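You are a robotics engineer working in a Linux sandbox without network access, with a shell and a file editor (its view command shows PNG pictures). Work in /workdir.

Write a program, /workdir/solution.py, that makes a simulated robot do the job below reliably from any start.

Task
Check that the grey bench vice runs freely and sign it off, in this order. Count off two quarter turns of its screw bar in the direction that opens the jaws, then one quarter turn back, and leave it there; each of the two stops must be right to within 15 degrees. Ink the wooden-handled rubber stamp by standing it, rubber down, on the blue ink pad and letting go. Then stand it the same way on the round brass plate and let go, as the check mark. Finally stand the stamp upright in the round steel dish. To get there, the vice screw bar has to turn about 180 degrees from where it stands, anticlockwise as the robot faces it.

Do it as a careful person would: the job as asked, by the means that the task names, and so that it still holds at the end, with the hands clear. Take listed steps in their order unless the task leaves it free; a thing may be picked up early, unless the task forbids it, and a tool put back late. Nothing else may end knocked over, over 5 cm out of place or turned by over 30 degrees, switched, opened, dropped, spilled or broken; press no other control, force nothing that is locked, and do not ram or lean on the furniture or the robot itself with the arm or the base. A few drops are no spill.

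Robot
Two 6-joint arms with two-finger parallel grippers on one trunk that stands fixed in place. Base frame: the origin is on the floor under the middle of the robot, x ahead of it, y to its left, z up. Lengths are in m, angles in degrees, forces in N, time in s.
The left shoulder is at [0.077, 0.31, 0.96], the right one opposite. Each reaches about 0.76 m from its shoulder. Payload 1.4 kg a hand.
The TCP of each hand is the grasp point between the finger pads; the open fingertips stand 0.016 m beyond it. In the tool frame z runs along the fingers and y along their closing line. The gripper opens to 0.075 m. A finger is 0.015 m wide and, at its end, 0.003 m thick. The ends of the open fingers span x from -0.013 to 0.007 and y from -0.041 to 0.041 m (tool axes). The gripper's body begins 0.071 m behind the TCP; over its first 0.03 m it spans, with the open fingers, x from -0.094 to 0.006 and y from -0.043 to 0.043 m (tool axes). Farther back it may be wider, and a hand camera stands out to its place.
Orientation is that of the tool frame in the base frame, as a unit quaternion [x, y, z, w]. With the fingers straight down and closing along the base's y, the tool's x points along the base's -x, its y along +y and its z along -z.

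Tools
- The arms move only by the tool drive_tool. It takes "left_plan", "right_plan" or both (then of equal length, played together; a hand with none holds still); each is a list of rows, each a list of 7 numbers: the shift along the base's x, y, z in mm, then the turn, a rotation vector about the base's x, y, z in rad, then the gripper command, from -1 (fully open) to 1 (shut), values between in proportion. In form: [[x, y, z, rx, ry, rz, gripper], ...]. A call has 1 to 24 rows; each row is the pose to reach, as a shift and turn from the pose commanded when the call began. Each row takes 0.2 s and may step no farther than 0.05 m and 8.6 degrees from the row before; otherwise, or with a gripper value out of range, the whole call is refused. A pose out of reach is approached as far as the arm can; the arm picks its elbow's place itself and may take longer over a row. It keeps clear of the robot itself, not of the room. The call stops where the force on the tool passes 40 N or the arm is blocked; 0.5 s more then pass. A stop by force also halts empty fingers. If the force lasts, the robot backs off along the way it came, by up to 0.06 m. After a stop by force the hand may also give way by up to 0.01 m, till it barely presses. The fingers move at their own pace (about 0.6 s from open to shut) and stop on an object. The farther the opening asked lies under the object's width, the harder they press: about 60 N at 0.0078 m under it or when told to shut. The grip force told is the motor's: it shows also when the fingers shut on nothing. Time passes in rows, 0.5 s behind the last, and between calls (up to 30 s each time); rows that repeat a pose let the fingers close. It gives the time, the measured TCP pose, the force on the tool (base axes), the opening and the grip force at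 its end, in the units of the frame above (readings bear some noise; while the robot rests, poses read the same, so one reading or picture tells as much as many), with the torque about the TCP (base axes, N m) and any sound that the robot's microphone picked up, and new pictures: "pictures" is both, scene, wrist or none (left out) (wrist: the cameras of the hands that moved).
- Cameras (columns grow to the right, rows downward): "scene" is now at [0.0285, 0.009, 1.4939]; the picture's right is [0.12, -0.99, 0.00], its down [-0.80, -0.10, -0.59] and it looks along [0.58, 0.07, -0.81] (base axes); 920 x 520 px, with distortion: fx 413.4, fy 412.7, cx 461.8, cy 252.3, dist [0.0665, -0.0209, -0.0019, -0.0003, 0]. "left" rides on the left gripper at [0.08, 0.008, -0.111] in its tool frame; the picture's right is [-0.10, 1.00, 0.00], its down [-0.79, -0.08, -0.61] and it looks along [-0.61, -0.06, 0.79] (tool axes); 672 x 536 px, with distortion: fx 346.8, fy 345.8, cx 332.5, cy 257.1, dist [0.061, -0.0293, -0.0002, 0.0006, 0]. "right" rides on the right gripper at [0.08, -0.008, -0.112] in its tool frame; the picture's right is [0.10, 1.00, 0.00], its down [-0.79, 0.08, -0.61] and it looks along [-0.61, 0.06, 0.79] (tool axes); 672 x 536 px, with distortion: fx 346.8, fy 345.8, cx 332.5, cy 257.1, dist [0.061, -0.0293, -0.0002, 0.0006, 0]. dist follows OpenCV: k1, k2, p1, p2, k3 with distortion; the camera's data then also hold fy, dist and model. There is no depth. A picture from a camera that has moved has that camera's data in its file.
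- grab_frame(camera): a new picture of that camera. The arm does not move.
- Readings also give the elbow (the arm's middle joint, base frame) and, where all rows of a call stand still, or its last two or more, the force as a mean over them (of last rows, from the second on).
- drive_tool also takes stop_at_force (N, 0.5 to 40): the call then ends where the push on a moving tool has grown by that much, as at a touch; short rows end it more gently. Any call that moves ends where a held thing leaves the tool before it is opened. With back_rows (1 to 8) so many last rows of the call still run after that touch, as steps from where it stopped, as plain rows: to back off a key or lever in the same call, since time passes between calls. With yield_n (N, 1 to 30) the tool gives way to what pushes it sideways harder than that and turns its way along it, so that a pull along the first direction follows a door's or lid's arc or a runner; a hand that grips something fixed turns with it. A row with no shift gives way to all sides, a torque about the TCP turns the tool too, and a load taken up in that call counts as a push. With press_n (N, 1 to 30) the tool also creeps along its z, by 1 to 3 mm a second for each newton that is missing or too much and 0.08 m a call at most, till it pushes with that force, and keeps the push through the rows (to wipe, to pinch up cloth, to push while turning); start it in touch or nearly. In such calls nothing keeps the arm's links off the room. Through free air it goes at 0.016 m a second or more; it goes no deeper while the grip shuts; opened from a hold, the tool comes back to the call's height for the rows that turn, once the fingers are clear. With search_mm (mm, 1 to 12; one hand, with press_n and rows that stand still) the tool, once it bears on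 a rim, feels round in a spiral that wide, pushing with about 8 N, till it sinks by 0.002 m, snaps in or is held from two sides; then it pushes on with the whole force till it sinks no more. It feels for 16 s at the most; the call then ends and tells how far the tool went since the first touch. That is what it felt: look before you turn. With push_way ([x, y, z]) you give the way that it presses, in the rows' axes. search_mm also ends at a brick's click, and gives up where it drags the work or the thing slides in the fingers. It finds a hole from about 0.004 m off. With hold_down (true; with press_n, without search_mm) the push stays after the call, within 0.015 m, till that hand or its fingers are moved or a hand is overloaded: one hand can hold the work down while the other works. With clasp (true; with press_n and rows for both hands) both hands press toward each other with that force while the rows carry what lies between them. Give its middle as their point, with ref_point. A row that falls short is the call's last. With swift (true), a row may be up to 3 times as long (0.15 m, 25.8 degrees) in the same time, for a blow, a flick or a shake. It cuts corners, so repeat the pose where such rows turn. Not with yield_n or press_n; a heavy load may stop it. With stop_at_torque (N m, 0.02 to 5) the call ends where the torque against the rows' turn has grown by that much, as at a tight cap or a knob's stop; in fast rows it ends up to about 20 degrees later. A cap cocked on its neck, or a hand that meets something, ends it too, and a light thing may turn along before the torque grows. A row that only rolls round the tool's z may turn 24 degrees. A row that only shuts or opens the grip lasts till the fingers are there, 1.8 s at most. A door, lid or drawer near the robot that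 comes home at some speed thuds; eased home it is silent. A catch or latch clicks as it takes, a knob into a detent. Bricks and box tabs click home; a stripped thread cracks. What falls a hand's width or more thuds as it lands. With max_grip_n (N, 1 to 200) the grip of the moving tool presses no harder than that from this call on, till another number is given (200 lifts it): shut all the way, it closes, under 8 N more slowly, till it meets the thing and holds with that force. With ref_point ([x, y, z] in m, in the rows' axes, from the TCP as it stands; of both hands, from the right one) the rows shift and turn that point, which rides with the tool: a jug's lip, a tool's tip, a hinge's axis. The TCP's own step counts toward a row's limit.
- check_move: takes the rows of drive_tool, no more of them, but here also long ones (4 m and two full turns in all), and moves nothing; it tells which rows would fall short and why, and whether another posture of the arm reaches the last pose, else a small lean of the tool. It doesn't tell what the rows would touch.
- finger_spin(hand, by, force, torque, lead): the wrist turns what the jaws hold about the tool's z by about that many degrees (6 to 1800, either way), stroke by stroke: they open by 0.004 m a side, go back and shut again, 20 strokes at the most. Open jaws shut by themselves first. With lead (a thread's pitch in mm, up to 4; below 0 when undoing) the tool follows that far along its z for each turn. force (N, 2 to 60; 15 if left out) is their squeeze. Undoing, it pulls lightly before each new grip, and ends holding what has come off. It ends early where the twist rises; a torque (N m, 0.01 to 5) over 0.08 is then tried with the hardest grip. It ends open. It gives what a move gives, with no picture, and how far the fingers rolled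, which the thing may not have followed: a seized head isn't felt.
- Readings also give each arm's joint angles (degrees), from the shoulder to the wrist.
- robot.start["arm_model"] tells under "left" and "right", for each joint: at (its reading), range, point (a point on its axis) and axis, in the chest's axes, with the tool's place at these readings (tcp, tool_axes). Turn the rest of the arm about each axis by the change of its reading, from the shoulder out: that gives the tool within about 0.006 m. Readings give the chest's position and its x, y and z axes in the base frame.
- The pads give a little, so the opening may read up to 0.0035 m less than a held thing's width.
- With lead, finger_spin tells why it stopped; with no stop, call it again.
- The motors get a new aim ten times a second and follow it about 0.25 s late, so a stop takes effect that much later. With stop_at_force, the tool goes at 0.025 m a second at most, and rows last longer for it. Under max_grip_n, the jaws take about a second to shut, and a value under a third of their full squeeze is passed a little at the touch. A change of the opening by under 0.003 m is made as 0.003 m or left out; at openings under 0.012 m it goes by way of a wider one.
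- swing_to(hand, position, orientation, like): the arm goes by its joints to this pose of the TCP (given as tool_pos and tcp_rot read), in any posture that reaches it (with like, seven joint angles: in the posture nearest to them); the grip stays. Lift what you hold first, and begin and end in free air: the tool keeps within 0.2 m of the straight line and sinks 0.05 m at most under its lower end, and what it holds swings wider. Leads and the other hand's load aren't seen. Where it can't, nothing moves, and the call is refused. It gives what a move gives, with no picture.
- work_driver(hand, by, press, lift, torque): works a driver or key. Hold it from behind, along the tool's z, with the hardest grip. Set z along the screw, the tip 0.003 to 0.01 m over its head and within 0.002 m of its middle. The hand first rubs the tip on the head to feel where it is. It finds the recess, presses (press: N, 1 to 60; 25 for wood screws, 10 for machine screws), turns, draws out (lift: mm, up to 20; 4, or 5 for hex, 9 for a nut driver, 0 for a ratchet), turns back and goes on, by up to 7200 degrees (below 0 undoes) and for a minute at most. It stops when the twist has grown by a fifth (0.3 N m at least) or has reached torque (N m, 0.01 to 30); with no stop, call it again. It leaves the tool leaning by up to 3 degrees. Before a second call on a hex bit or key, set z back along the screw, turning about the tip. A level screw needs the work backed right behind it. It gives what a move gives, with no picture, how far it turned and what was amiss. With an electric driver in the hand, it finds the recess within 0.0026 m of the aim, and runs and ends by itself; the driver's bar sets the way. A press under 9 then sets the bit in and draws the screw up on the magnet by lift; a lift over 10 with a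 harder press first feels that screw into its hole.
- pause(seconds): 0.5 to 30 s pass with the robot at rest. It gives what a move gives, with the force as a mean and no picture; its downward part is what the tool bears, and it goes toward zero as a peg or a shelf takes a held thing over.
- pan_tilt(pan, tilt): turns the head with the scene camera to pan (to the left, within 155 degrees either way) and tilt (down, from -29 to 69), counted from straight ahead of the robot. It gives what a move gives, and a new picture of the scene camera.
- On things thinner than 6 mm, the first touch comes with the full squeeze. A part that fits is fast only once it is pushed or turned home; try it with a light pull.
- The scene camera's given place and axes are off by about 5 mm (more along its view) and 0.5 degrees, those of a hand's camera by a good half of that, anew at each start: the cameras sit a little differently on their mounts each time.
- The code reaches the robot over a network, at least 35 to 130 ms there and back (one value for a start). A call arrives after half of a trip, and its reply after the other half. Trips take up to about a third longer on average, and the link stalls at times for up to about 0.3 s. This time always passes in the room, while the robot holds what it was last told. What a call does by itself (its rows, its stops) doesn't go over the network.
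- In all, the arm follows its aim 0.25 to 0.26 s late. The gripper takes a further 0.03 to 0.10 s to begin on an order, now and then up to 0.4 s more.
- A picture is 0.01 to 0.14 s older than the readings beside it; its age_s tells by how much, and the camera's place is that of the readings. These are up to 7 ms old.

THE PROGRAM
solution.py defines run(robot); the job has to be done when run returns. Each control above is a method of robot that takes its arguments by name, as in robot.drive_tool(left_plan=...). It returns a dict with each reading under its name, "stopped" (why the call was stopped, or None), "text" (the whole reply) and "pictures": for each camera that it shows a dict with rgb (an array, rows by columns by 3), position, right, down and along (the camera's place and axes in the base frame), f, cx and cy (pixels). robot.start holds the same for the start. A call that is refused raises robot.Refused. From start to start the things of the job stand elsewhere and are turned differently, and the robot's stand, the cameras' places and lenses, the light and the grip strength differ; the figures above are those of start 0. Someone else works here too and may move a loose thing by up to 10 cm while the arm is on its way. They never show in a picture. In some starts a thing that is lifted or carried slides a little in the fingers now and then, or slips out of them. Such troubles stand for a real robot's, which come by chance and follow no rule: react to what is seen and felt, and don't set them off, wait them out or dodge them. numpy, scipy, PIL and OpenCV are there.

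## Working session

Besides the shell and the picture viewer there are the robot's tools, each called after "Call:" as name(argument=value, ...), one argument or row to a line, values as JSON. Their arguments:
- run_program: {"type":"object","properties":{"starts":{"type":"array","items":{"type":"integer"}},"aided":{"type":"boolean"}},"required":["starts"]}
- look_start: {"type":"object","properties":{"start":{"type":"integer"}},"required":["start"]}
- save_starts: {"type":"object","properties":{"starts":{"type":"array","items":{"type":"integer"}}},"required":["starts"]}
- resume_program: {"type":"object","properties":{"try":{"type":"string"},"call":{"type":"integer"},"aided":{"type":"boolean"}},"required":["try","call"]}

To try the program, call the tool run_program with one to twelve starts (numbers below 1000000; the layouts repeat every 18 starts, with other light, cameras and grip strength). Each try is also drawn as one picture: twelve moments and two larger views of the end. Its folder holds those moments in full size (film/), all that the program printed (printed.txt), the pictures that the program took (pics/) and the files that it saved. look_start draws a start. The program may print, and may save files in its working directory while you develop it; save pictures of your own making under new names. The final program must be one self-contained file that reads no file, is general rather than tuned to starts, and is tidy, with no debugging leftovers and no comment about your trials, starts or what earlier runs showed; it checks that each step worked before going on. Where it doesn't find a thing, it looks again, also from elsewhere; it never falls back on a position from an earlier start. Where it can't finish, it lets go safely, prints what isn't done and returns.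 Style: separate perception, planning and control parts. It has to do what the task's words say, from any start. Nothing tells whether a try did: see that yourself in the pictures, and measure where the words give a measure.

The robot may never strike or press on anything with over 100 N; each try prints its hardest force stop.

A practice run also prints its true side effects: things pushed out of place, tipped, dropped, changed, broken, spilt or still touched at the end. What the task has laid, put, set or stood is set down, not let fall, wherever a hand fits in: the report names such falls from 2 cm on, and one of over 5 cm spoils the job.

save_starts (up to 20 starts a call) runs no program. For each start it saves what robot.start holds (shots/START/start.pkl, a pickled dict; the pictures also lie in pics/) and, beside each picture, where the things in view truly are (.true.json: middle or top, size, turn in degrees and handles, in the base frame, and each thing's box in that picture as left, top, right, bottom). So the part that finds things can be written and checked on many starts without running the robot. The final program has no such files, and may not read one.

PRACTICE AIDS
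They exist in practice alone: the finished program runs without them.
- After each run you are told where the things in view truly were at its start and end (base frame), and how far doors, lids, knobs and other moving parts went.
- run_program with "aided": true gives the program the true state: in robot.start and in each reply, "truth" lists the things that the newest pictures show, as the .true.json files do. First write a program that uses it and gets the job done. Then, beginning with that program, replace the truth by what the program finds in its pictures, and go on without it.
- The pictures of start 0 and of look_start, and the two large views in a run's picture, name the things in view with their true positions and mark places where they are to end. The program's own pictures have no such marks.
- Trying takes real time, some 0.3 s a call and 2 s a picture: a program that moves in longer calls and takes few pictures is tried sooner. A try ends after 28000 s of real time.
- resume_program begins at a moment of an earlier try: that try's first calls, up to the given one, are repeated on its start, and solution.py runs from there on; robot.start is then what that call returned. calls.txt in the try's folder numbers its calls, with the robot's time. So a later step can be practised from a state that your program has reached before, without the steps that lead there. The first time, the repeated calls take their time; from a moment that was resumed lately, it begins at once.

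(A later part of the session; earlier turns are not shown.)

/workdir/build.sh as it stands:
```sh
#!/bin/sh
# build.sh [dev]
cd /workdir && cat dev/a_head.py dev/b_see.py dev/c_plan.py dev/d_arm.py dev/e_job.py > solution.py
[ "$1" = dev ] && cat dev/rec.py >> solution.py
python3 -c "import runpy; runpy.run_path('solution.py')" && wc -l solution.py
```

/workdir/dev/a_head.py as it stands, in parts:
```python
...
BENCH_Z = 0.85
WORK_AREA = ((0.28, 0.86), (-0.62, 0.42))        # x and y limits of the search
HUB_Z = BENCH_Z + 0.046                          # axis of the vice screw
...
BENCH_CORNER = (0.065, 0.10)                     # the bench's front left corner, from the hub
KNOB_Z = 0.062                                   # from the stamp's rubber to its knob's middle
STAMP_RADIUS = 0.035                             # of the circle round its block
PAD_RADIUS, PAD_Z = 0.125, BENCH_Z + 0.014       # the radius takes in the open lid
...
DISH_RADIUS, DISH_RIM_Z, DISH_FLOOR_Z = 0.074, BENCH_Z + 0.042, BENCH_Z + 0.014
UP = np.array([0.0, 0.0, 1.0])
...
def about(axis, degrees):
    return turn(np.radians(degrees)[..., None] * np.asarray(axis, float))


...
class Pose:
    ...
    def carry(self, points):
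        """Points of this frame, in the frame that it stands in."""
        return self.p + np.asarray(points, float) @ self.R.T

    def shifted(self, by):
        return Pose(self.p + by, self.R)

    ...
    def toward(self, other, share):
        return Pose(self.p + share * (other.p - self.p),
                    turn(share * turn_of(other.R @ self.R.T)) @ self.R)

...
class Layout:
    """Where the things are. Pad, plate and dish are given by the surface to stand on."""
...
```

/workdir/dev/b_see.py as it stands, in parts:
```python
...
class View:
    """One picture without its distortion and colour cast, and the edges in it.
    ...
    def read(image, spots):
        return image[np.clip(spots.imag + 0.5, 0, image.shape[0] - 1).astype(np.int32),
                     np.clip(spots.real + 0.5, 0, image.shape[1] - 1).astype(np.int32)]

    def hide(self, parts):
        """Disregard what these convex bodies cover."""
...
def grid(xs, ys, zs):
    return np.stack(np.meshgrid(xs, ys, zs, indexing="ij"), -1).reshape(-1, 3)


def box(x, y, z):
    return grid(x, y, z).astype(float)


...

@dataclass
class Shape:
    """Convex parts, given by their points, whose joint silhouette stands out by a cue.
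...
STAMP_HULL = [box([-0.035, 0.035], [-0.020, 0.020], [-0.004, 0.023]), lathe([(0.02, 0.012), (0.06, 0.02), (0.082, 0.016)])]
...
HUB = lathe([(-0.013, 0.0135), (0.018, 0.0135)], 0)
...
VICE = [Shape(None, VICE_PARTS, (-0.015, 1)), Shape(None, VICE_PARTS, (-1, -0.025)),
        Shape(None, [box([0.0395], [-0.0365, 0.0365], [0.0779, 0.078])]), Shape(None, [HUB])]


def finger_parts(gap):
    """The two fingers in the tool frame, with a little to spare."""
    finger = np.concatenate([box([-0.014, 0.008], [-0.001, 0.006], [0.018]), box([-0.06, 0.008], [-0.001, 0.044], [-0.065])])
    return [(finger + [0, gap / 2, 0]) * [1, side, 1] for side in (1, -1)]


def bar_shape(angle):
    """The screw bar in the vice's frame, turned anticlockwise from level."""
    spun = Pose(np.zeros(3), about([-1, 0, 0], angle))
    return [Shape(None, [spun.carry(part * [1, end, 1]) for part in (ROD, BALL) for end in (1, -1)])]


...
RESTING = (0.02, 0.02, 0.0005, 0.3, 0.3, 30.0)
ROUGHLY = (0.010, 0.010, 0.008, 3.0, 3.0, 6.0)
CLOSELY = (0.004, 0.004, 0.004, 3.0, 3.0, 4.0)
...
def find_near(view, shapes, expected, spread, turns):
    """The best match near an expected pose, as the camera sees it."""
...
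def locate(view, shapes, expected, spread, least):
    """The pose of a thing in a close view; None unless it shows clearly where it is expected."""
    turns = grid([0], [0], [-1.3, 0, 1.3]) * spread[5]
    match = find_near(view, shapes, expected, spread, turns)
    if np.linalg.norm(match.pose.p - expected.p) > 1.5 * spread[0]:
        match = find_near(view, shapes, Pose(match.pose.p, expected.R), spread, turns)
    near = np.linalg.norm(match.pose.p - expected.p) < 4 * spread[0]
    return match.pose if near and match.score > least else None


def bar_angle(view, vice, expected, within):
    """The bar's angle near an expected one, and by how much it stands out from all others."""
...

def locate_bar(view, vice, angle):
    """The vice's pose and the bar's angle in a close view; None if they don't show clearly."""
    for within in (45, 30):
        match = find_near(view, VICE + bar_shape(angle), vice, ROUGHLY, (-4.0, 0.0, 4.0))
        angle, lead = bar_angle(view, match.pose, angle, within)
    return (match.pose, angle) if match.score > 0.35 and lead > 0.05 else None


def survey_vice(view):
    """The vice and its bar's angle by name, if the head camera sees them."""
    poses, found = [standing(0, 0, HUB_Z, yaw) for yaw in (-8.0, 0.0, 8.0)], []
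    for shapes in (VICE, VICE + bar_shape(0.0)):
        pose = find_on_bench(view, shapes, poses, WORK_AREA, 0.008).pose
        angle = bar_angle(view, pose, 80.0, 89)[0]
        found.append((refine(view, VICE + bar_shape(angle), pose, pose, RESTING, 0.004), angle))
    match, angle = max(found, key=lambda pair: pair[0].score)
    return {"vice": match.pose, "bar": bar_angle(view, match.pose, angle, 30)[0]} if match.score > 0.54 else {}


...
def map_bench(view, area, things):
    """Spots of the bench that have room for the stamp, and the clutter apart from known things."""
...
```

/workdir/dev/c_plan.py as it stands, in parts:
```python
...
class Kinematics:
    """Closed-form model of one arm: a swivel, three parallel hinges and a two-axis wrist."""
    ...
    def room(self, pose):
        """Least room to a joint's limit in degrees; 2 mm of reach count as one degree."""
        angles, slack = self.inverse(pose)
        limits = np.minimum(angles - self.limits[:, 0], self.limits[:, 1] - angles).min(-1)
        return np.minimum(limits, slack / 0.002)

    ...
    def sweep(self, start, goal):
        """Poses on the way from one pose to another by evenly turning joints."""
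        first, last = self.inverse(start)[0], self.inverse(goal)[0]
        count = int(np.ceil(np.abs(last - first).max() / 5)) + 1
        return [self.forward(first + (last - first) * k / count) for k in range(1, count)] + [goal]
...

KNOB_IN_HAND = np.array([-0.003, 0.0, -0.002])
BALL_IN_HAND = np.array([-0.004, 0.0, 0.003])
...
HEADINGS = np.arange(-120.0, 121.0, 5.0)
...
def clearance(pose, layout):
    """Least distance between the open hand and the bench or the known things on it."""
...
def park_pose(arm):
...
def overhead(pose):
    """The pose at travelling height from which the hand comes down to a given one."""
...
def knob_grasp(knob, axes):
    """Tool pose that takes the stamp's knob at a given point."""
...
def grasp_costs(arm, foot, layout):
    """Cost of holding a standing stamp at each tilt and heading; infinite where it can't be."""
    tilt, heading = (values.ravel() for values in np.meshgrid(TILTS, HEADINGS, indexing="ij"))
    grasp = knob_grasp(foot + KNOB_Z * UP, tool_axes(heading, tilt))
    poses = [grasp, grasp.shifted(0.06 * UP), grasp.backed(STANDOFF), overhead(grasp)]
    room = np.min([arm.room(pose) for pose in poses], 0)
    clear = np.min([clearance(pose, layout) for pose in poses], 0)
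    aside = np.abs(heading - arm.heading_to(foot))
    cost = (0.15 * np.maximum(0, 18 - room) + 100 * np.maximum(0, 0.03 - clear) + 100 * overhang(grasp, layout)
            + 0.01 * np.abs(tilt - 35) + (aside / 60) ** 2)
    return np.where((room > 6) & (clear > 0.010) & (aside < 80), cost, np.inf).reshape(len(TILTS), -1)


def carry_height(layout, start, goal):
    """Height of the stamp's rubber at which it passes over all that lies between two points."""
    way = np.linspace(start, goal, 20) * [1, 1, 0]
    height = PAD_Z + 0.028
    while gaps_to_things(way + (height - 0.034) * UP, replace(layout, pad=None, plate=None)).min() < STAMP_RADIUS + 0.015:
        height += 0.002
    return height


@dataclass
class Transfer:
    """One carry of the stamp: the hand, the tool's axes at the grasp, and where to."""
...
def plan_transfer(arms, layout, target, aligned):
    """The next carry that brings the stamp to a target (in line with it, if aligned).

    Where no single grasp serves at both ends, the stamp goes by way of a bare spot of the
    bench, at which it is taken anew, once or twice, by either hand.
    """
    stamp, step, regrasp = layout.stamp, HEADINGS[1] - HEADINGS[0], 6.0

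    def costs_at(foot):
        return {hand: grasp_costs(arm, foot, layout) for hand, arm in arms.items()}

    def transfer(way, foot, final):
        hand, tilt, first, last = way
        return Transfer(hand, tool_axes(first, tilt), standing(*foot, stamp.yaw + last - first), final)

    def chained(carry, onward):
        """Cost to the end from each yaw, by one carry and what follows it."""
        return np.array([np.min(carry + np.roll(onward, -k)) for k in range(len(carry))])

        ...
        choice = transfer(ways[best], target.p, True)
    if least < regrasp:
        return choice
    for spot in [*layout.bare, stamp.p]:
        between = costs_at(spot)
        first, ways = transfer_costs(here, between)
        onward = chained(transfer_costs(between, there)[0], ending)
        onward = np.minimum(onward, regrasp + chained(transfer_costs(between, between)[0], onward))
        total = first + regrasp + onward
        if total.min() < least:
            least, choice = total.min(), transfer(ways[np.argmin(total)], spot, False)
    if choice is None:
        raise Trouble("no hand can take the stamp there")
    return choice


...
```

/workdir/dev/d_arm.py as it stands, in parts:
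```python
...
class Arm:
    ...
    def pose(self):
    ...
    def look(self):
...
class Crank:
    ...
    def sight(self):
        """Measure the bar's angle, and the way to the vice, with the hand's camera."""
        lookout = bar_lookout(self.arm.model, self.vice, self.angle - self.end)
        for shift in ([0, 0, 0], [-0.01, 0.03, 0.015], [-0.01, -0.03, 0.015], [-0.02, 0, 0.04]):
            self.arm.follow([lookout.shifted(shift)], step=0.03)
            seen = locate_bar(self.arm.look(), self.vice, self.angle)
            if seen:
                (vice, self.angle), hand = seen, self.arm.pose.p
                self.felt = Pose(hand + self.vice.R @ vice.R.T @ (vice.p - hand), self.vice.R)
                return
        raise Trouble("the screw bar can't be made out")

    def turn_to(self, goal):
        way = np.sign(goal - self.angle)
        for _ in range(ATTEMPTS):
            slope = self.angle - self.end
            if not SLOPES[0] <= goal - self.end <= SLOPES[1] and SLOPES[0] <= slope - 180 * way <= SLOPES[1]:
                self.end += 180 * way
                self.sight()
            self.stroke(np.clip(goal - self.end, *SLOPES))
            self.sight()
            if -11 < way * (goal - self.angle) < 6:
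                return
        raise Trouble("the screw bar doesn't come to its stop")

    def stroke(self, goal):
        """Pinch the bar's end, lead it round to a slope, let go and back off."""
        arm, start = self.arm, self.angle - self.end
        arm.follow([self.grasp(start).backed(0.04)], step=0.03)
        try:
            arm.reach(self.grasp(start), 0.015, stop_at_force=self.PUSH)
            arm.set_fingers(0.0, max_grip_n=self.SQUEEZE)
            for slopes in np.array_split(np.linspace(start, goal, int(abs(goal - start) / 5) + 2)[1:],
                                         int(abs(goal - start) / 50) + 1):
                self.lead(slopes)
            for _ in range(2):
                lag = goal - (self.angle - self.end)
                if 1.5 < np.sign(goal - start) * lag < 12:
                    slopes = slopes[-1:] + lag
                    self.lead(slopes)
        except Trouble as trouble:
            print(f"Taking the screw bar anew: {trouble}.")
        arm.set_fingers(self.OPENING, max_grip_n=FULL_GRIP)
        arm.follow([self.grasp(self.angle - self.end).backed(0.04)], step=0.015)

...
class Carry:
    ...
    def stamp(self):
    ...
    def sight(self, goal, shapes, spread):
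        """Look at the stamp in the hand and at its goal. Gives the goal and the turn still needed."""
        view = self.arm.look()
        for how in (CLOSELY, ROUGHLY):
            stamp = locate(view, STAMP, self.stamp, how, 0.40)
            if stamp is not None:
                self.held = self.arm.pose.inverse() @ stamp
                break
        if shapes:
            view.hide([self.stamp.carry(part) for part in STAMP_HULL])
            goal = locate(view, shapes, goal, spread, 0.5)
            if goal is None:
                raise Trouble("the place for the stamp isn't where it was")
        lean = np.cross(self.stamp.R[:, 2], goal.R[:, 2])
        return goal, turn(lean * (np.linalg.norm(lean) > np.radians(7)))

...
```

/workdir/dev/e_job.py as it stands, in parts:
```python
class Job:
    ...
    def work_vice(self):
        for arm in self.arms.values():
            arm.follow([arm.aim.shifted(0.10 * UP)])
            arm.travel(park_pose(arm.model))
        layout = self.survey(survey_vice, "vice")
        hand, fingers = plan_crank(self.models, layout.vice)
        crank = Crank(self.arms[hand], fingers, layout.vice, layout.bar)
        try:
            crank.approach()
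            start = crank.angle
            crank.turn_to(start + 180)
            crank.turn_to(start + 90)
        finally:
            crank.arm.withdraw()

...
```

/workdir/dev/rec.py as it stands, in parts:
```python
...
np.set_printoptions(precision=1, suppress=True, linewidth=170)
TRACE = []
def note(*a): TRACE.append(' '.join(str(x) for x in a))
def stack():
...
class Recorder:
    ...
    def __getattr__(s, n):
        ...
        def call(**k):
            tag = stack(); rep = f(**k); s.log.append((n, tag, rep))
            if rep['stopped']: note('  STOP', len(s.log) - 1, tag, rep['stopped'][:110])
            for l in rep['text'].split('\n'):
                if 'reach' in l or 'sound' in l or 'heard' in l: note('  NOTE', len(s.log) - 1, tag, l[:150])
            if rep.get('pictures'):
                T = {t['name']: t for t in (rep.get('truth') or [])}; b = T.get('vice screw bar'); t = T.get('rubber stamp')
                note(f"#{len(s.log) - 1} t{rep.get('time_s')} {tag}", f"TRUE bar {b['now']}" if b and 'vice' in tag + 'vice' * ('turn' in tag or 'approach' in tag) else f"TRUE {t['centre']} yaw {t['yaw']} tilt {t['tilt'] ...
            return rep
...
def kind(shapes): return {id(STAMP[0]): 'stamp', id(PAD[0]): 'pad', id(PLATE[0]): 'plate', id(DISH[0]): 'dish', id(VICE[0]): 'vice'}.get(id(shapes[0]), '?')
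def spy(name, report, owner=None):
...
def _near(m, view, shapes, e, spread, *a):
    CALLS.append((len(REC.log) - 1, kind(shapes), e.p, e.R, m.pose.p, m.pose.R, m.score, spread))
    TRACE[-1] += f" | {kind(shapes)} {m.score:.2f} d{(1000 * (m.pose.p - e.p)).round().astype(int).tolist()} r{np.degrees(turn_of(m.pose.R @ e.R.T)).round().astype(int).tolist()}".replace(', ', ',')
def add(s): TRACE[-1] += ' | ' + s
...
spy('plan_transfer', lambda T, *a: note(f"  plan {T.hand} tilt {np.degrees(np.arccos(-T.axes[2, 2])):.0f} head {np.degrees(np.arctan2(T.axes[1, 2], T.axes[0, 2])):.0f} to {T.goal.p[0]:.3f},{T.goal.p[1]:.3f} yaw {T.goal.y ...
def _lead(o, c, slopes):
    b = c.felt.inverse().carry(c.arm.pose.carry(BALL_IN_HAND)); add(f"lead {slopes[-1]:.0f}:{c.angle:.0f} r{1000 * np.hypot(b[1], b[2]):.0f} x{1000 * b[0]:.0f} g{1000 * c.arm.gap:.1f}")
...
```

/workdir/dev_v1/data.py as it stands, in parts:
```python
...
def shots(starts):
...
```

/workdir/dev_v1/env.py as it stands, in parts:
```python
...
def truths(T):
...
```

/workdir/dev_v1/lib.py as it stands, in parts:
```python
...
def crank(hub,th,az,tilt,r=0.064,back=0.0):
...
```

```bash
cd /workdir && python3 - <<'EOF'
b=open('dev/b_see.py').read()
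i=b.index("def locate_bar"); j=b.index("def survey_vice")
b=b[:i]+'''def locate_bar(view, vice, expected):
    """The vice's pose and the bar's angle in a close view; None if they don't show clearly."""
    for _ in range(3):
        match = max((find_near(view, VICE + BENCH_EDGE + bar_shape(expected + off), vice, LOOSELY, grid([-4, 0, 4], [0], [0]))
                     for off in (-6, -2, 2, 6)), key=lambda match: match.score)
        angle, lead = bar_angle(view, match.pose, expected, 45)
        if abs(angle - expected) < 7:
            return (match.pose, angle) if match.score > 0.38 and lead > 0.1 else None
        expected = angle
    return None


'''+b[j:]
b=b.replace('''Shape(None, [HUB])]
''','''Shape(None, [HUB])]
BENCH_EDGE = [Shape(None, [box([0.0695, 0.07], [-0.26, -0.09], [BENCH_Z - HUB_Z])])]
''')
b=b.replace('''ROUGHLY = (''','''LOOSELY = (0.012, 0.012, 0.012, 6.0, 6.0, 6.0)
ROUGHLY = (''')
b=b.replace('''    turns = grid([0], [0], [-1.3, 0, 1.3]) * spread[5]
''','''    axes = np.diag(spread[3:])[np.array(spread[3:]) > 3]
    turns = 1.5 * np.concatenate([np.zeros((1, 3)), axes, -axes])
''')
open('dev/b_see.py','w').write(b)

c=open('dev/c_plan.py').read()
c=c.replace("KNOB_IN_HAND = np.array([-0.003, 0.0, -0.002])","KNOB_IN_HAND = np.array([-0.007, 0.0, -0.009])")
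i=c.index("def carry_height"); j=c.index("@dataclass\nclass Transfer")
c=c[:i]+'''def carry_height(layout, start, goal):
    """Height of the stamp's rubber at which it passes over all that lies between two points."""
    way, height = np.linspace(start, goal, 20), PAD_Z + 0.028
    for thing, middle, radius, top in ((layout.dish, [0, 0, 0], DISH_RADIUS, DISH_RIM_Z),
                                       (layout.vice, [0.08, 0, 0], 0.085, HUB_Z + 0.078)):
        if thing is not None and np.linalg.norm((way - thing.carry(middle))[:, :2], axis=1).min() < radius + STAMP_RADIUS + 0.01:
            height = max(height, top + 0.034)
    return height


'''+c[j:]
c=c.replace("grasp.shifted(0.06 * UP)","grasp.shifted(0.065 * UP)").replace("0.01 * np.abs(tilt - 35)","((tilt - 32) / 22) ** 2")
c=c.replace('''    def chained(carry, onward):''','''    def effort(start, goal):
        return 10 * np.linalg.norm(goal - start) + 100 * (carry_height(layout, start, goal) - PAD_Z)

    def chained(carry, onward):''')
c=c.replace('''        total = first + regrasp + onward
''','''        total = first + onward + regrasp + effort(stamp.p, spot) + effort(spot, target.p) - effort(stamp.p, target.p)
''').replace("step, regrasp = layout.stamp, HEADINGS[1] - HEADINGS[0], 6.0","step, regrasp = layout.stamp, HEADINGS[1] - HEADINGS[0], 4.0")
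open('dev/c_plan.py','w').write(c)

d=open('dev/d_arm.py').read()
d=d.replace('''            seen = locate_bar(self.arm.look(), self.vice, self.angle)
''','''            view = self.arm.look()
            view.hide([self.arm.pose.carry(part) for part in finger_parts(self.arm.gap)])
            seen = locate_bar(view, self.vice, self.angle)
''').replace("int(abs(goal - start) / 50) + 1","int(abs(goal - start) / 100) + 1").replace("-11 < way","-9 < way")
d=d.replace("for how in (CLOSELY, ROUGHLY):","for how in (CLOSELY, LOOSELY):")
open('dev/d_arm.py','w').write(d)
e=open('dev/e_job.py').read()
e=e.replace("start = crank.angle\n","start = (layout.bar + crank.angle) / 2\n")
open('dev/e_job.py','w').write(e)
r=open('dev/rec.py').read()
r=r.replace("tag = stack(); rep = f(**k);","tag = stack()\n            if EXTRA and (tag.endswith('lead') or k.get('max_grip_n') == 20): k['pictures'] = 'wrist'\n            rep = f(**k);").replace("TRACE = []","TRACE = []; EXTRA = True")
r=r.replace('''    TRACE[-1] += f" | {kind''','''    if kind(shapes) != 'vice': TRACE[-1] += f" | {kind''')
r=r.replace("def _lead(o, c, slopes):","spy('sight', lambda o, c: add(f\"felt{(1000 * (c.felt.p - c.vice.p)).round().astype(int)}\"), Crank)\ndef _lead(o, c, slopes):")
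open('dev/rec.py','w').write(r)
EOF
cat > dev/t29.py <<'EOF'
exec(open('dev/env.py').read())
for name,tag,c,p,T,r in shots(range(18)):
    if int(name[4:])%2!=int(sys.argv[1]): continue
    tr=truths(T); M={h:Kinematics(r,h) for h in('left','right')}; v=View(p)
    L=Layout(**{k:tr[k] for k in('vice','stamp','pad','plate','dish')})
    corner=L.vice.p[:2]+BENCH_CORNER; area=((corner[0],WORK_AREA[0][1]),(WORK_AREA[1][0],corner[1])); v.hide([L.stamp.carry(q) for q in STAMP_HULL])
    L.bare,L.clutter=map_bench(v,area,[L.pad,L.plate,L.dish,L.vice.shifted([.11,0,0])]); out=f'{name:7s}'
    for n in('pad','plate','dish'):
        for k in range(4):
            t0=time.time(); X=plan_transfer(M,L,getattr(L,n),n=='pad'); m=M[X.hand]; h=carry_height(L,L.stamp.p,X.goal.p)
            a=knob_grasp(L.stamp.p*[1,1,0]+(h+KNOB_Z)*UP,X.axes); b=knob_grasp(X.goal.p*[1,1,0]+(h+KNOB_Z)*UP,about(UP,X.goal.yaw-L.stamp.yaw)@X.axes)
            way=[a.toward(b,s/12) for s in range(13)]; g=knob_grasp(L.stamp.p+KNOB_Z*UP,X.axes); e=knob_grasp(X.goal.p+KNOB_Z*UP,b.R)
            sw=m.sweep(park_pose(m),overhead(g))+m.sweep(overhead(e),park_pose(m))
            hd=lambda R:np.degrees(np.arctan2(R[1,2],R[0,2]))
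            out+=f" | {X.hand[0]}{'' if X.final else '*%.2f'%np.linalg.norm(X.goal.p-L.stamp.p)} t{np.degrees(np.arccos(-X.axes[2,2])):.0f} h{hd(a.R):.0f}>{hd(b.R):.0f} z{1000*h:.0f} r{min(m.room(q) for q in way):.0f} c{1000*min(clearance(q,L) for q in way+[g,e]+sw):.0f}"+(f" {time.time()-t0:.0f}s" if time.time()-t0>1 else '')
            L.stamp=X.goal
            if X.final: break
    print(out,flush=True)
EOF
export OMP_NUM_THREADS=1 OPENBLAS_NUM_THREADS=1; python3 dev/t29.py 1 > /tmp/o1 & python3 dev/t29.py 0; wait; cat /tmp/o1
```

```text
shot0   | r t50 h-10>60 z892 r18 c28 | r t50 h30>25 z892 r26 c36 | r t35 h5>5 z926 r27 c24
shot2   | r*0.06 t50 h25>-20 z892 r17 c24 | r t45 h40>25 z892 r29 c30 | r t45 h30>30 z892 r30 c30 | r t35 h15>10 z926 r21 c24
shot4   | r t50 h25>10 z892 r23 c36 | r t40 h25>25 z892 r27 c29 | r t40 h10>-10 z926 r18 c24
shot6   | r t50 h10>40 z892 r16 c33 | r t40 h35>30 z892 r26 c29 | r t45 h10>-0 z926 r23 c24
shot8   | r t40 h-10>55 z892 r25 c34 | r t35 h25>25 z892 r55 c29 | r t35 h10>-5 z926 r19 c24
shot10  | r t50 h20>35 z892 r17 c27 | r t40 h45>35 z892 r25 c31 | r t30 h15>10 z926 r41 c24
shot12  | r*0.07 t40 h20>-20 z892 r19 c30 | r t55 h40>30 z892 r18 c24 | l t50 h0>-45 z892 r23 c36 | r t30 h10>5 z926 r37 c24
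shot14  | r*0.19 t55 h30>-10 z892 r13 c16 | l t55 h25>-15 z892 r26 c24 | l t55 h-15>-30 z892 r26 c27 | r t30 h20>15 z926 r19 c24
shot16  | r t40 h10>40 z892 r30 c30 | r t35 h30>30 z892 r29 c29 | r t35 h15>15 z926 r50 c24
shot1   | r t45 h10>35 z892 r30 c35 | r t45 h25>25 z892 r29 c35 | r t30 h10>0 z926 r42 c24
shot3   | r t40 h5>75 z892 r23 c34 | r t35 h60>30 z892 r27 c30 | r t35 h10>-0 z926 r49 c24
shot5   | r*0.30 t60 h10>50 z892 r16 c12 1s | l t55 h15>-10 z892 r21 c22 1s | l t55 h-20>-25 z892 r22 c27 | r t45 h20>10 z926 r18 c24
shot7   | r t50 h45>-15 z892 r21 c28 | r t35 h30>30 z892 r52 c29 | r t35 h10>5 z926 r47 c24
shot9   | r t35 h-10>15 z892 r32 c29 | r t35 h25>25 z892 r34 c34 | r t30 h5>0 z926 r42 c24
shot11  | r t45 h15>40 z892 r32 c35 | r t45 h30>30 z892 r32 c30 | r t35 h15>0 z926 r33 c24
shot13  | r t45 h15>25 z892 r22 c29 | r t35 h30>30 z892 r27 c29 | r t35 h15>10 z926 r42 c24
shot15  | r t50 h15>40 z892 r28 c22 | r t45 h25>25 z892 r33 c30 | r t35 h10>5 z926 r49 c24
shot17  | r t50 h-10>95 z892 r15 c21 | r t30 h30>30 z892 r38 c30 | r t35 h10>5 z926 r27 c24
```

```bash
cd /workdir && ./build.sh dev
```

```text
1133 solution.py
```

Call:
run_program(
  starts=[2,5,14,17],
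  aided=true,
)

```text
start 2: the program ran to its end; ended at 225 s after 122 calls; force stops 0; side effects: none; picture: runs/009_start2/film.png
truly, at the start (base frame, m): vice screw bar middle [0.375, 0.21, 0.896], turned to -0.0 degrees (shut 0.0, open 200.0); rubber stamp middle [0.654, -0.11, 0.889], turned 178.0 degrees; ink pad top [0.524, 0.037, 0.864], turned -63.0 degrees; brass blanking plate middle [0.482, -0.108, 0.854], turned 167.0 degrees; steel parts dish middle [0.591, -0.286, 0.871], turned 77.0 degrees; vice jaw middle [0.45, 0.21, 0.92], slid to -0.0 (shut 0.0, open 0.08); pipe stub middle [0.765, -0.34, 0.913], turned -90.0 degrees; ink pad middle [0.556, 0.054, 0.858], turned -63.0 degrees; pipe stub middle [0.765, -0.38, 0.913], turned -105.0 degrees; pipe stand middle [0.765, -0.4, 0.867], turned -90.0 degrees; pipe stub middle [0.765, -0.42, 0.913], turned -120.0 degrees; pipe stub middle [0.765, -0.46, 0.913], turned -135.0 degrees; blue test piece middle [0.8, -0.21, 0.921], turned -50.0 degrees; steel tray middle [0.8, -0.15, 0.862], turned -92.0 degrees; red test piece middle [0.8, -0.15, 0.921], turned -70.0 degrees; stop end middle [0.763, -0.553, 0.873], turned -90.0 degrees
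truly, at the end (base frame, m): vice screw bar middle [0.373, 0.21, 0.896], turned to 90.0 degrees (shut 0.0, open 200.0); rubber stamp middle [0.593, -0.29, 0.903], turned 114.0 degrees; ink pad top [0.524, 0.037, 0.864], turned -63.0 degrees; brass blanking plate middle [0.482, -0.108, 0.854], turned 167.0 degrees; steel parts dish middle [0.591, -0.286, 0.871], turned 77.0 degrees; vice jaw middle [0.448, 0.21, 0.92], slid to 0.0015 (shut 0.0, open 0.08)
truly, parts that move: vice screw bar turns from 0 (shut) to 200 (open) degrees: -0 at the start, -0 to 181.6 on the way, 90 at the end; vice jaw slides from 0 (shut) to 80 (open) mm: -0 at the start, -0 to 3 on the way, 1.5 at the end; kitchen scale tare button slides from 0 (shut) to 2 (open) mm: -0 at the start, -0 to -0 on the way, -0 at the end; crimper power switch turns from 0 (shut) to 60 (open) degrees: 0 at the start, 0 to 0 on the way, 0 at the end
The vice is checked and signed off.

start 5: the program ran to its end; ended at 266 s after 148 calls; force stops 0; side effects: none; picture: runs/009_start5/film.png
truly, at the start (base frame, m): vice screw bar middle [0.425, 0.31, 0.896], turned to 0.0 degrees (shut 0.0, open 200.0); rubber stamp middle [0.699, -0.118, 0.889], turned 160.0 degrees; ink pad top [0.662, 0.1, 0.864], turned -2.0 degrees; brass blanking plate middle [0.575, -0.025, 0.854], turned 81.0 degrees; steel parts dish middle [0.544, -0.272, 0.871], turned -90.0 degrees; vice jaw middle [0.5, 0.31, 0.92], slid to 0.0 (shut 0.0, open 0.08); pipe stand middle [0.815, -0.3, 0.867], turned -90.0 degrees; pipe stub middle [0.815, -0.32, 0.913], turned -120.0 degrees; pipe stub middle [0.815, -0.28, 0.913], turned -105.0 degrees; pipe stub middle [0.815, -0.36, 0.913], turned -135.0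 degrees; pipe stub middle [0.815, -0.24, 0.913], turned -90.0 degrees; stop end middle [0.813, -0.453, 0.873], turned -90.0 degrees
truly, at the end (base frame, m): vice screw bar middle [0.423, 0.31, 0.896], turned to 89.7 degrees (shut 0.0, open 200.0); rubber stamp middle [0.546, -0.272, 0.903], turned 157.0 degrees; ink pad top [0.662, 0.1, 0.864], turned -2.0 degrees; brass blanking plate middle [0.575, -0.025, 0.854], turned 81.0 degrees; steel parts dish middle [0.544, -0.272, 0.871], turned -90.0 degrees; vice jaw middle [0.498, 0.31, 0.92], slid to 0.0015 (shut 0.0, open 0.08)
truly, parts that move: vice screw bar turns from 0 (shut) to 200 (open) degrees: 0 at the start, 0 to 180.2 on the way, 89.7 at the end; vice jaw slides from 0 (shut) to 80 (open) mm: 0 at the start, 0 to 3 on the way, 1.5 at the end; kitchen scale tare button slides from 0 (shut) to 2 (open) mm: -0 at the start, -0 to -0 on the way, -0 at the end
The vice is checked and signed off.

start 14: the program ran to its end; ended at 473 s after 248 calls; force stops 0; side effects: stamp tipped; dish was pushed out of place; picture: runs/009_start14/film.png
truly, at the start (base frame, m): vice screw bar middle [0.375, 0.26, 0.896], turned to 0.0 degrees (shut 0.0, open 200.0); rubber stamp middle [0.662, -0.05, 0.889], turned -50.0 degrees; ink pad top [0.642, 0.076, 0.864], turned 48.0 degrees; brass blanking plate middle [0.497, -0.078, 0.854], turned 177.0 degrees; steel parts dish middle [0.569, -0.239, 0.871], turned -9.0 degrees; vice jaw middle [0.45, 0.26, 0.92], slid to 0.0 (shut 0.0, open 0.08); pipe stub middle [0.765, -0.29, 0.913], turned -90.0 degrees; pipe stub middle [0.765, -0.33, 0.913], turned -105.0 degrees; pipe stand middle [0.765, -0.35, 0.867], turned -90.0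 degrees; pipe stub middle [0.765, -0.37, 0.913], turned -120.0 degrees; pipe stub middle [0.765, -0.41, 0.913], turned -135.0 degrees; stop end middle [0.763, -0.503, 0.873], turned -90.0 degrees; blue test piece middle [0.8, -0.16, 0.921], turned -50.0 degrees; stop end middle [0.766, -0.541, 0.873], turned -50.0 degrees; stop end tray middle [0.765, -0.56, 0.858], turned -88.0 degrees
truly, at the end (base frame, m): vice screw bar middle [0.373, 0.26, 0.896], turned to 90.7 degrees (shut 0.0, open 200.0); rubber stamp middle [0.46, -0.172, 0.866], turned -11.0 degrees; ink pad top [0.642, 0.076, 0.864], turned 48.0 degrees; brass blanking plate middle [0.497, -0.078, 0.854], turned 177.0 degrees; steel parts dish middle [0.697, -0.643, 0.871], turned -41.0 degrees; vice jaw middle [0.448, 0.26, 0.92], slid to 0.0015 (shut 0.0, open 0.08)
truly, parts that move: vice screw bar turns from 0 (shut) to 200 (open) degrees: 0 at the start, 0 to 181.2 on the way, 90.7 at the end; vice jaw slides from 0 (shut) to 80 (open) mm: 0 at the start, 0 to 3 on the way, 1.5 at the end; kitchen scale tare button slides from 0 (shut) to 2 (open) mm: -0 at the start, -0 to -0 on the way, -0 at the end; outlet valve turns from 0 (shut) to 90 (open) degrees: 0 at the start, 0 to 0 on the way, 0 at the end; crimp button slides from 0 (shut) to 3 (open) mm: -0 at the start, -0 to -0 on the way, -0 at the end
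Taking the screw bar anew: stopped in row 10 (left hand): the held thing left the tool; the commanded pose is now the measured one.
Looking again: a pose is out of the right hand's reach.
Looking again: the place for the stamp isn't where it was.
Looking again: the place for the stamp isn't where it was.
Looking again: the place for the stamp isn't where it was.
Looking again: the place for the stamp isn't where it was.
Looking again: the place for the stamp isn't where it was.
Stopped: the stamp can't be found. Not done: standing the stamp in the dish.

start 17: the program ran to its end; ended at 54 s after 18 calls; force stops 0; side effects: none; picture: runs/009_start17/film.png
truly, at the start (base frame, m): vice screw bar middle [0.325, 0.21, 0.896], turned to 0.0 degrees (shut 0.0, open 200.0); rubber stamp middle [0.612, -0.06, 0.889], turned -174.0 degrees; ink pad top [0.431, 0.017, 0.864], turned -64.0 degrees; brass blanking plate middle [0.449, -0.152, 0.854], turned 57.0 degrees; steel parts dish middle [0.576, -0.331, 0.871], turned 92.0 degrees; vice jaw middle [0.4, 0.21, 0.92], slid to 0.0 (shut 0.0, open 0.08); pipe stub middle [0.715, -0.34, 0.913], turned -90.0 degrees; pipe stub middle [0.715, -0.38, 0.913], turned -105.0 degrees; ink pad middle [0.464, 0.033, 0.858], turned -64.0 degrees; pipe stand middle [0.715, -0.4, 0.867], turned -90.0 degrees; pipe stub middle [0.715, -0.42, 0.913], turned -120.0 degrees; pipe stub middle [0.715, -0.46, 0.913], turned -135.0 degrees; blue test piece middle [0.75, -0.21, 0.921], turned -50.0 degrees; steel tray middle [0.75, -0.15, 0.862], turned -92.0 degrees; red test piece middle [0.75, -0.15, 0.921], turned -70.0 degrees; stop end middle [0.713, -0.553, 0.873], turned -90.0 degrees
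truly, at the end (base frame, m): vice screw bar middle [0.322, 0.21, 0.896], turned to 180.8 degrees (shut 0.0, open 200.0); rubber stamp middle [0.612, -0.06, 0.889], turned -174.0 degrees; ink pad top [0.431, 0.017, 0.864], turned -64.0 degrees; brass blanking plate middle [0.449, -0.152, 0.854], turned 57.0 degrees; steel parts dish middle [0.576, -0.331, 0.871], turned 92.0 degrees; vice jaw middle [0.397, 0.21, 0.92], slid to 0.003 (shut 0.0, open 0.08); ink pad middle [0.464, 0.033, 0.858], turned -64.0 degrees
truly, parts that move: vice screw bar turns from 0 (shut) to 200 (open) degrees: 0 at the start, 0 to 180.8 on the way, 180.8 at the end; vice jaw slides from 0 (shut) to 80 (open) mm: 0 at the start, 0 to 3 on the way, 3 at the end; kitchen scale tare button slides from 0 (shut) to 2 (open) mm: -0 at the start, -0 to -0 on the way, -0 at the end
Stopped: a pose is out of the left hand's reach. Not done: turning the vice's screw bar, inking the stamp, stamping the plate, standing the stamp in the dish.
```

```bash
cd /workdir; cut -c1-330 runs/009_start17/trace.txt; echo; sed -e 's/TRUE //; s/stand_stamp.//; s/pick_up.seen.look/pick/; s/set_down.sight.look/set/' runs/009_start14/trace.txt | cut -c1-260 | head -48
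```

```text
#5 t9.1 work_vice.survey TRUE bar 0.0 | vice 0.58 0.318,0.213 | angle 80>0.1 lead 0.26 | vice 0.64 0.318,0.213 | angle 80>0.0 lead 0.26 | angle 0>-0.3 lead 0.25
#8 t20.0 approach.sight.look TRUE bar 0.0 | angle -0>1.6 lead 0.47 | felt[-2 -3  4]
#12 t35.0 turn_to.stroke.set_fingers TRUE bar -0.0 | gap 12.1
#13 t40.6 turn_to.stroke.lead TRUE bar 83.3 | lead 91:86 r79 x1 g12.5
#14 t46.0 turn_to.stroke.lead TRUE bar 180.7 | lead 181:180 r78 x-0 g12.5
  NOTE 17 work_vice.turn_to.sight left hand out of reach, approached as far as the arm can: row 14 (row 14: the arm would meet the robot's body; short by 0.002 m and 4.0 degrees)
  NOTE 18 work_vice.withdraw left hand out of reach, approached as far as the arm can: row 1 (row 1: the arm would meet the robot's body; short by 0.017 m and 0.0 degrees)

#5 t8.7 work_vice.survey bar 0.0 | vice 0.60 0.370,0.262 | angle 80>1.9 lead 0.25 | vice 0.66 0.370,0.259 | angle 80>0.8 lead 0.26 | angle 2>1.2 lead 0.26
#8 t18.2 approach.sight.look bar 0.0 | angle 1>1.6 lead 0.37 | felt[-4  2  2]
#12 t32.9 turn_to.stroke.set_fingers bar 0.0 | gap 12.0
  STOP 13 turn_to.stroke.lead stopped in row 10 (left hand): the held thing left the tool; the commanded pose is now the measured one
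#13 t36.0 turn_to.stroke.lead bar 30.0
#17 t42.1 turn_to.sight.look bar 30.0 | angle 45>28.1 lead 0.08 | angle 28>28.9 lead 0.30 | felt[1 2 1]
#21 t60.9 turn_to.stroke.set_fingers bar 29.9 | gap 12.2
#22 t65.5 turn_to.stroke.lead bar 104.5 | lead 108:104 r74 x-2 g12.2
#23 t69.9 turn_to.stroke.lead bar 181.2 | lead 181:182 r73 x-3 g12.2
#27 t77.8 turn_to.sight.look bar 181.2 | angle 182>180.9 lead 0.48 | felt[ 3 -2 -3]
#31 t91.9 turn_to.stroke.set_fingers bar 181.0 | gap 12.2
#32 t97.0 turn_to.stroke.lead bar 96.0 | lead 91:96 r75 x-0 g12.4
#33 t97.9 turn_to.stroke.lead bar 90.9 | lead 86:91 r75 x-0 g12.4
#37 t102.4 turn_to.sight.look bar 90.7 | angle 91>90.1 lead 0.33 | felt[-2  2  1]
#41 t111.8 survey [0.662, -0.05, 0.889] yaw -50.0 tilt 0 z 0.85 | pad 0.93 0.635,0.075 y48 | plate 0.82 0.493,-0.077 | dish 0.77 0.565,-0.238 | stamp 0.87 0.649,-0.049 y133
  plan right tilt 55 head 15 to 0.495,0.040 yaw -157 final False
#44 t120.5 pick [0.662, -0.05, 0.889] yaw -50.0 tilt 0 z 0.85 | stamp 0.71 d[9,1,16] r[1,-1,-2] | stamp 0.71 d[0,0,0] r[1,-2,-2]
#47 t125.0 pick [0.662, -0.05, 0.889] yaw -50.0 tilt 0 z 0.85 | stamp 0.67 d[1,1,-4] r[0,0,-1] | gap 28.1
#59 t142.0 set [0.495, 0.024, 0.921] yaw 21.0 tilt 3 z 0.88 | stamp 0.64 d[4,-1,0] r[0,0,-1]
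#62 t145.5 set [0.492, 0.025, 0.89] yaw 21.0 tilt 3 z 0.85 | stamp 0.68 d[0,0,0] r[0,0,0]
  NOTE 65 set_down.touch_down.set_fingers right hand out of reach, approached as far as the arm can: row 1 (row 1: the arm can't take that pose from this posture; short by 0.0 m and 5.0 degree
#70 t160.8 survey [0.499, 0.036, 0.889] yaw 23.0 tilt 0 z 0.85 | pad 0.93 0.634,0.075 y48 | plate 0.82 0.493,-0.077 | dish 0.77 0.565,-0.238 | stamp 0.87 0.486,0.036 y22
  plan left tilt 50 head -40 to 0.634,0.075 yaw 47 final True
#73 t167.6 pick [0.499, 0.036, 0.889] yaw 23.0 tilt 0 z 0.85 | stamp 0.65 d[1,4,0] r[0,1,1]
#76 t171.3 pick [0.499, 0.036, 0.889] yaw 23.0 tilt 0 z 0.85 | stamp 0.59 d[2,-2,1] r[0,1,0] | gap 29.2
#84 t181.2 set [0.634, 0.07, 0.929] yaw 45.0 tilt 1 z 0.889 | stamp 0.63 d[0,0,0] r[-1,0,0] | pad 0.82 d[4,4,1] r[-1,1,2]
#90 t187.0 set [0.642, 0.078, 0.916] yaw 46.0 tilt 0 z 0.877 | stamp 0.59 d[0,0,0] r[0,1,0] | pad 0.85 d[1,0,1] r[0,0,0]
#98 t200.6 survey [0.646, 0.076, 0.903] yaw 46.0 tilt 0 z 0.864 | pad 0.65 0.633,0.075 y49 | plate 0.83 0.493,-0.077 | dish 0.77 0.565,-0.238 | stamp 0.84 0.645,0.077 y39
#99 t202.9 survey [0.646, 0.076, 0.903] yaw 46.0 tilt 0 z 0.864 | pad 0.65 0.633,0.075 y48 | plate 0.83 0.493,-0.077 | dish 0.77 0.565,-0.238 | stamp 0.84 0.645,0.077 y39
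  plan left tilt 50 head -15 to 0.493,-0.077 yaw 24 final True
#102 t211.1 pick [0.646, 0.076, 0.903] yaw 46.0 tilt 0 z 0.864 | stamp 0.55 d[-2,5,1] r[0,1,5]
#105 t215.0 pick [0.646, 0.076, 0.903] yaw 46.0 tilt 0 z 0.864 | stamp 0.55 d[3,-1,0] r[0,1,2] | gap 29.7
#113 t226.0 set [0.497, -0.084, 0.927] yaw 25.0 tilt 2 z 0.888 | stamp 0.46 d[2,-1,0] r[1,0,0] | plate 0.83 d[2,3,3] r[-1,1,0]
#117 t230.7 set [0.498, -0.081, 0.911] yaw 25.0 tilt 1 z 0.872 | stamp 0.46 d[1,-1,0] r[0,0,0] | plate 0.80 d[3,1,0] r[0,1,0]
#125 t244.7 survey [0.5, -0.08, 0.898] yaw 25.0 tilt 0 z 0.859 | pad 0.92 0.635,0.075 y48 | plate 0.75 0.493,-0.077 | dish 0.77 0.565,-0.238 | stamp 0.90 0.495,-0.079 y23
#126 t246.5 survey [0.5, -0.08, 0.898] yaw 25.0 tilt 0 z 0.859 | pad 0.92 0.634,0.075 y48 | plate 0.75 0.493,-0.077 | dish 0.78 0.565,-0.238 | stamp 0.89 0.495,-0.079 y22
  plan right tilt 30 head 20 to 0.565,-0.238 yaw 17 final True
#129 t253.8 pick [0.5, -0.08, 0.898] yaw 25.0 tilt 0 z 0.859 | stamp 0.63 d[10,3,10] r[1,-1,2]
#131 t257.0 pick [0.5, -0.08, 0.898] yaw 25.0 tilt 0 z 0.859 | stamp 0.62 d[1,1,-3] r[0,-1,0] | gap 29.2
#135 t263.6 set [0.546, -0.242, 0.924] yaw 13.0 tilt 2 z 0.885 | stamp 0.38 d[3,-7,1] r[1,1,-2] | stamp 0.41 d[0,-1,0] r[0,0,-4] | dish 0.15 d[3,-27,20] r[-3,-2,0] | dish 0.40 d[-6,-33,6] r[2,2,0]
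#138 t269.7 set [0.49, -0.088, 0.924] yaw 23.0 tilt 0 z 0.885 | stamp 0.45 d[0,0,0] r[0,0,-1]
#144 t276.6 set [0.493, -0.087, 0.899] yaw 23.0 tilt 0 z 0.86 | stamp 0.44 d[0,0,0] r[0,0,0]
#149 t287.3 survey [0.494, -0.087, 0.898] yaw 23.0 tilt 0 z 0.859 | pad 0.93 0.635,0.075 y48 | plate 0.75 0.493,-0.077 | dish 0.79 0.590,-0.319 | stamp 0.90 0.488,-0.086 y21
  plan right tilt 35 head 20 to 0.590,-0.319 yaw 6 final True
#152 t294.5 pick [0.494, -0.087, 0.898] yaw 23.0 tilt 0 z 0.859 | stamp 0.64 d[9,2,11] r[1,-1,1]
#154 t297.5 pick [0.494, -0.087, 0.898] yaw 23.0 tilt 0 z 0.859 | stamp 0.60 d[2,1,-3] r[0,0,0] | gap 29.2
#158 t305.0 set [0.57, -0.317, 0.923] yaw 6.0 tilt 3 z 0.883 | stamp 0.44 d[2,-5,1] r[0,1,0] | dish 0.23 d[2,-25,24] r[-4,0,0] | dish 0.43 d[-6,-25,4] r[4,-1,0]
#161 t311.3 set [0.483, -0.097, 0.922] yaw 21.0 tilt 0 z 0.883 | stamp 0.47 d[-1,-1,-1] r[0,-1,0]
```

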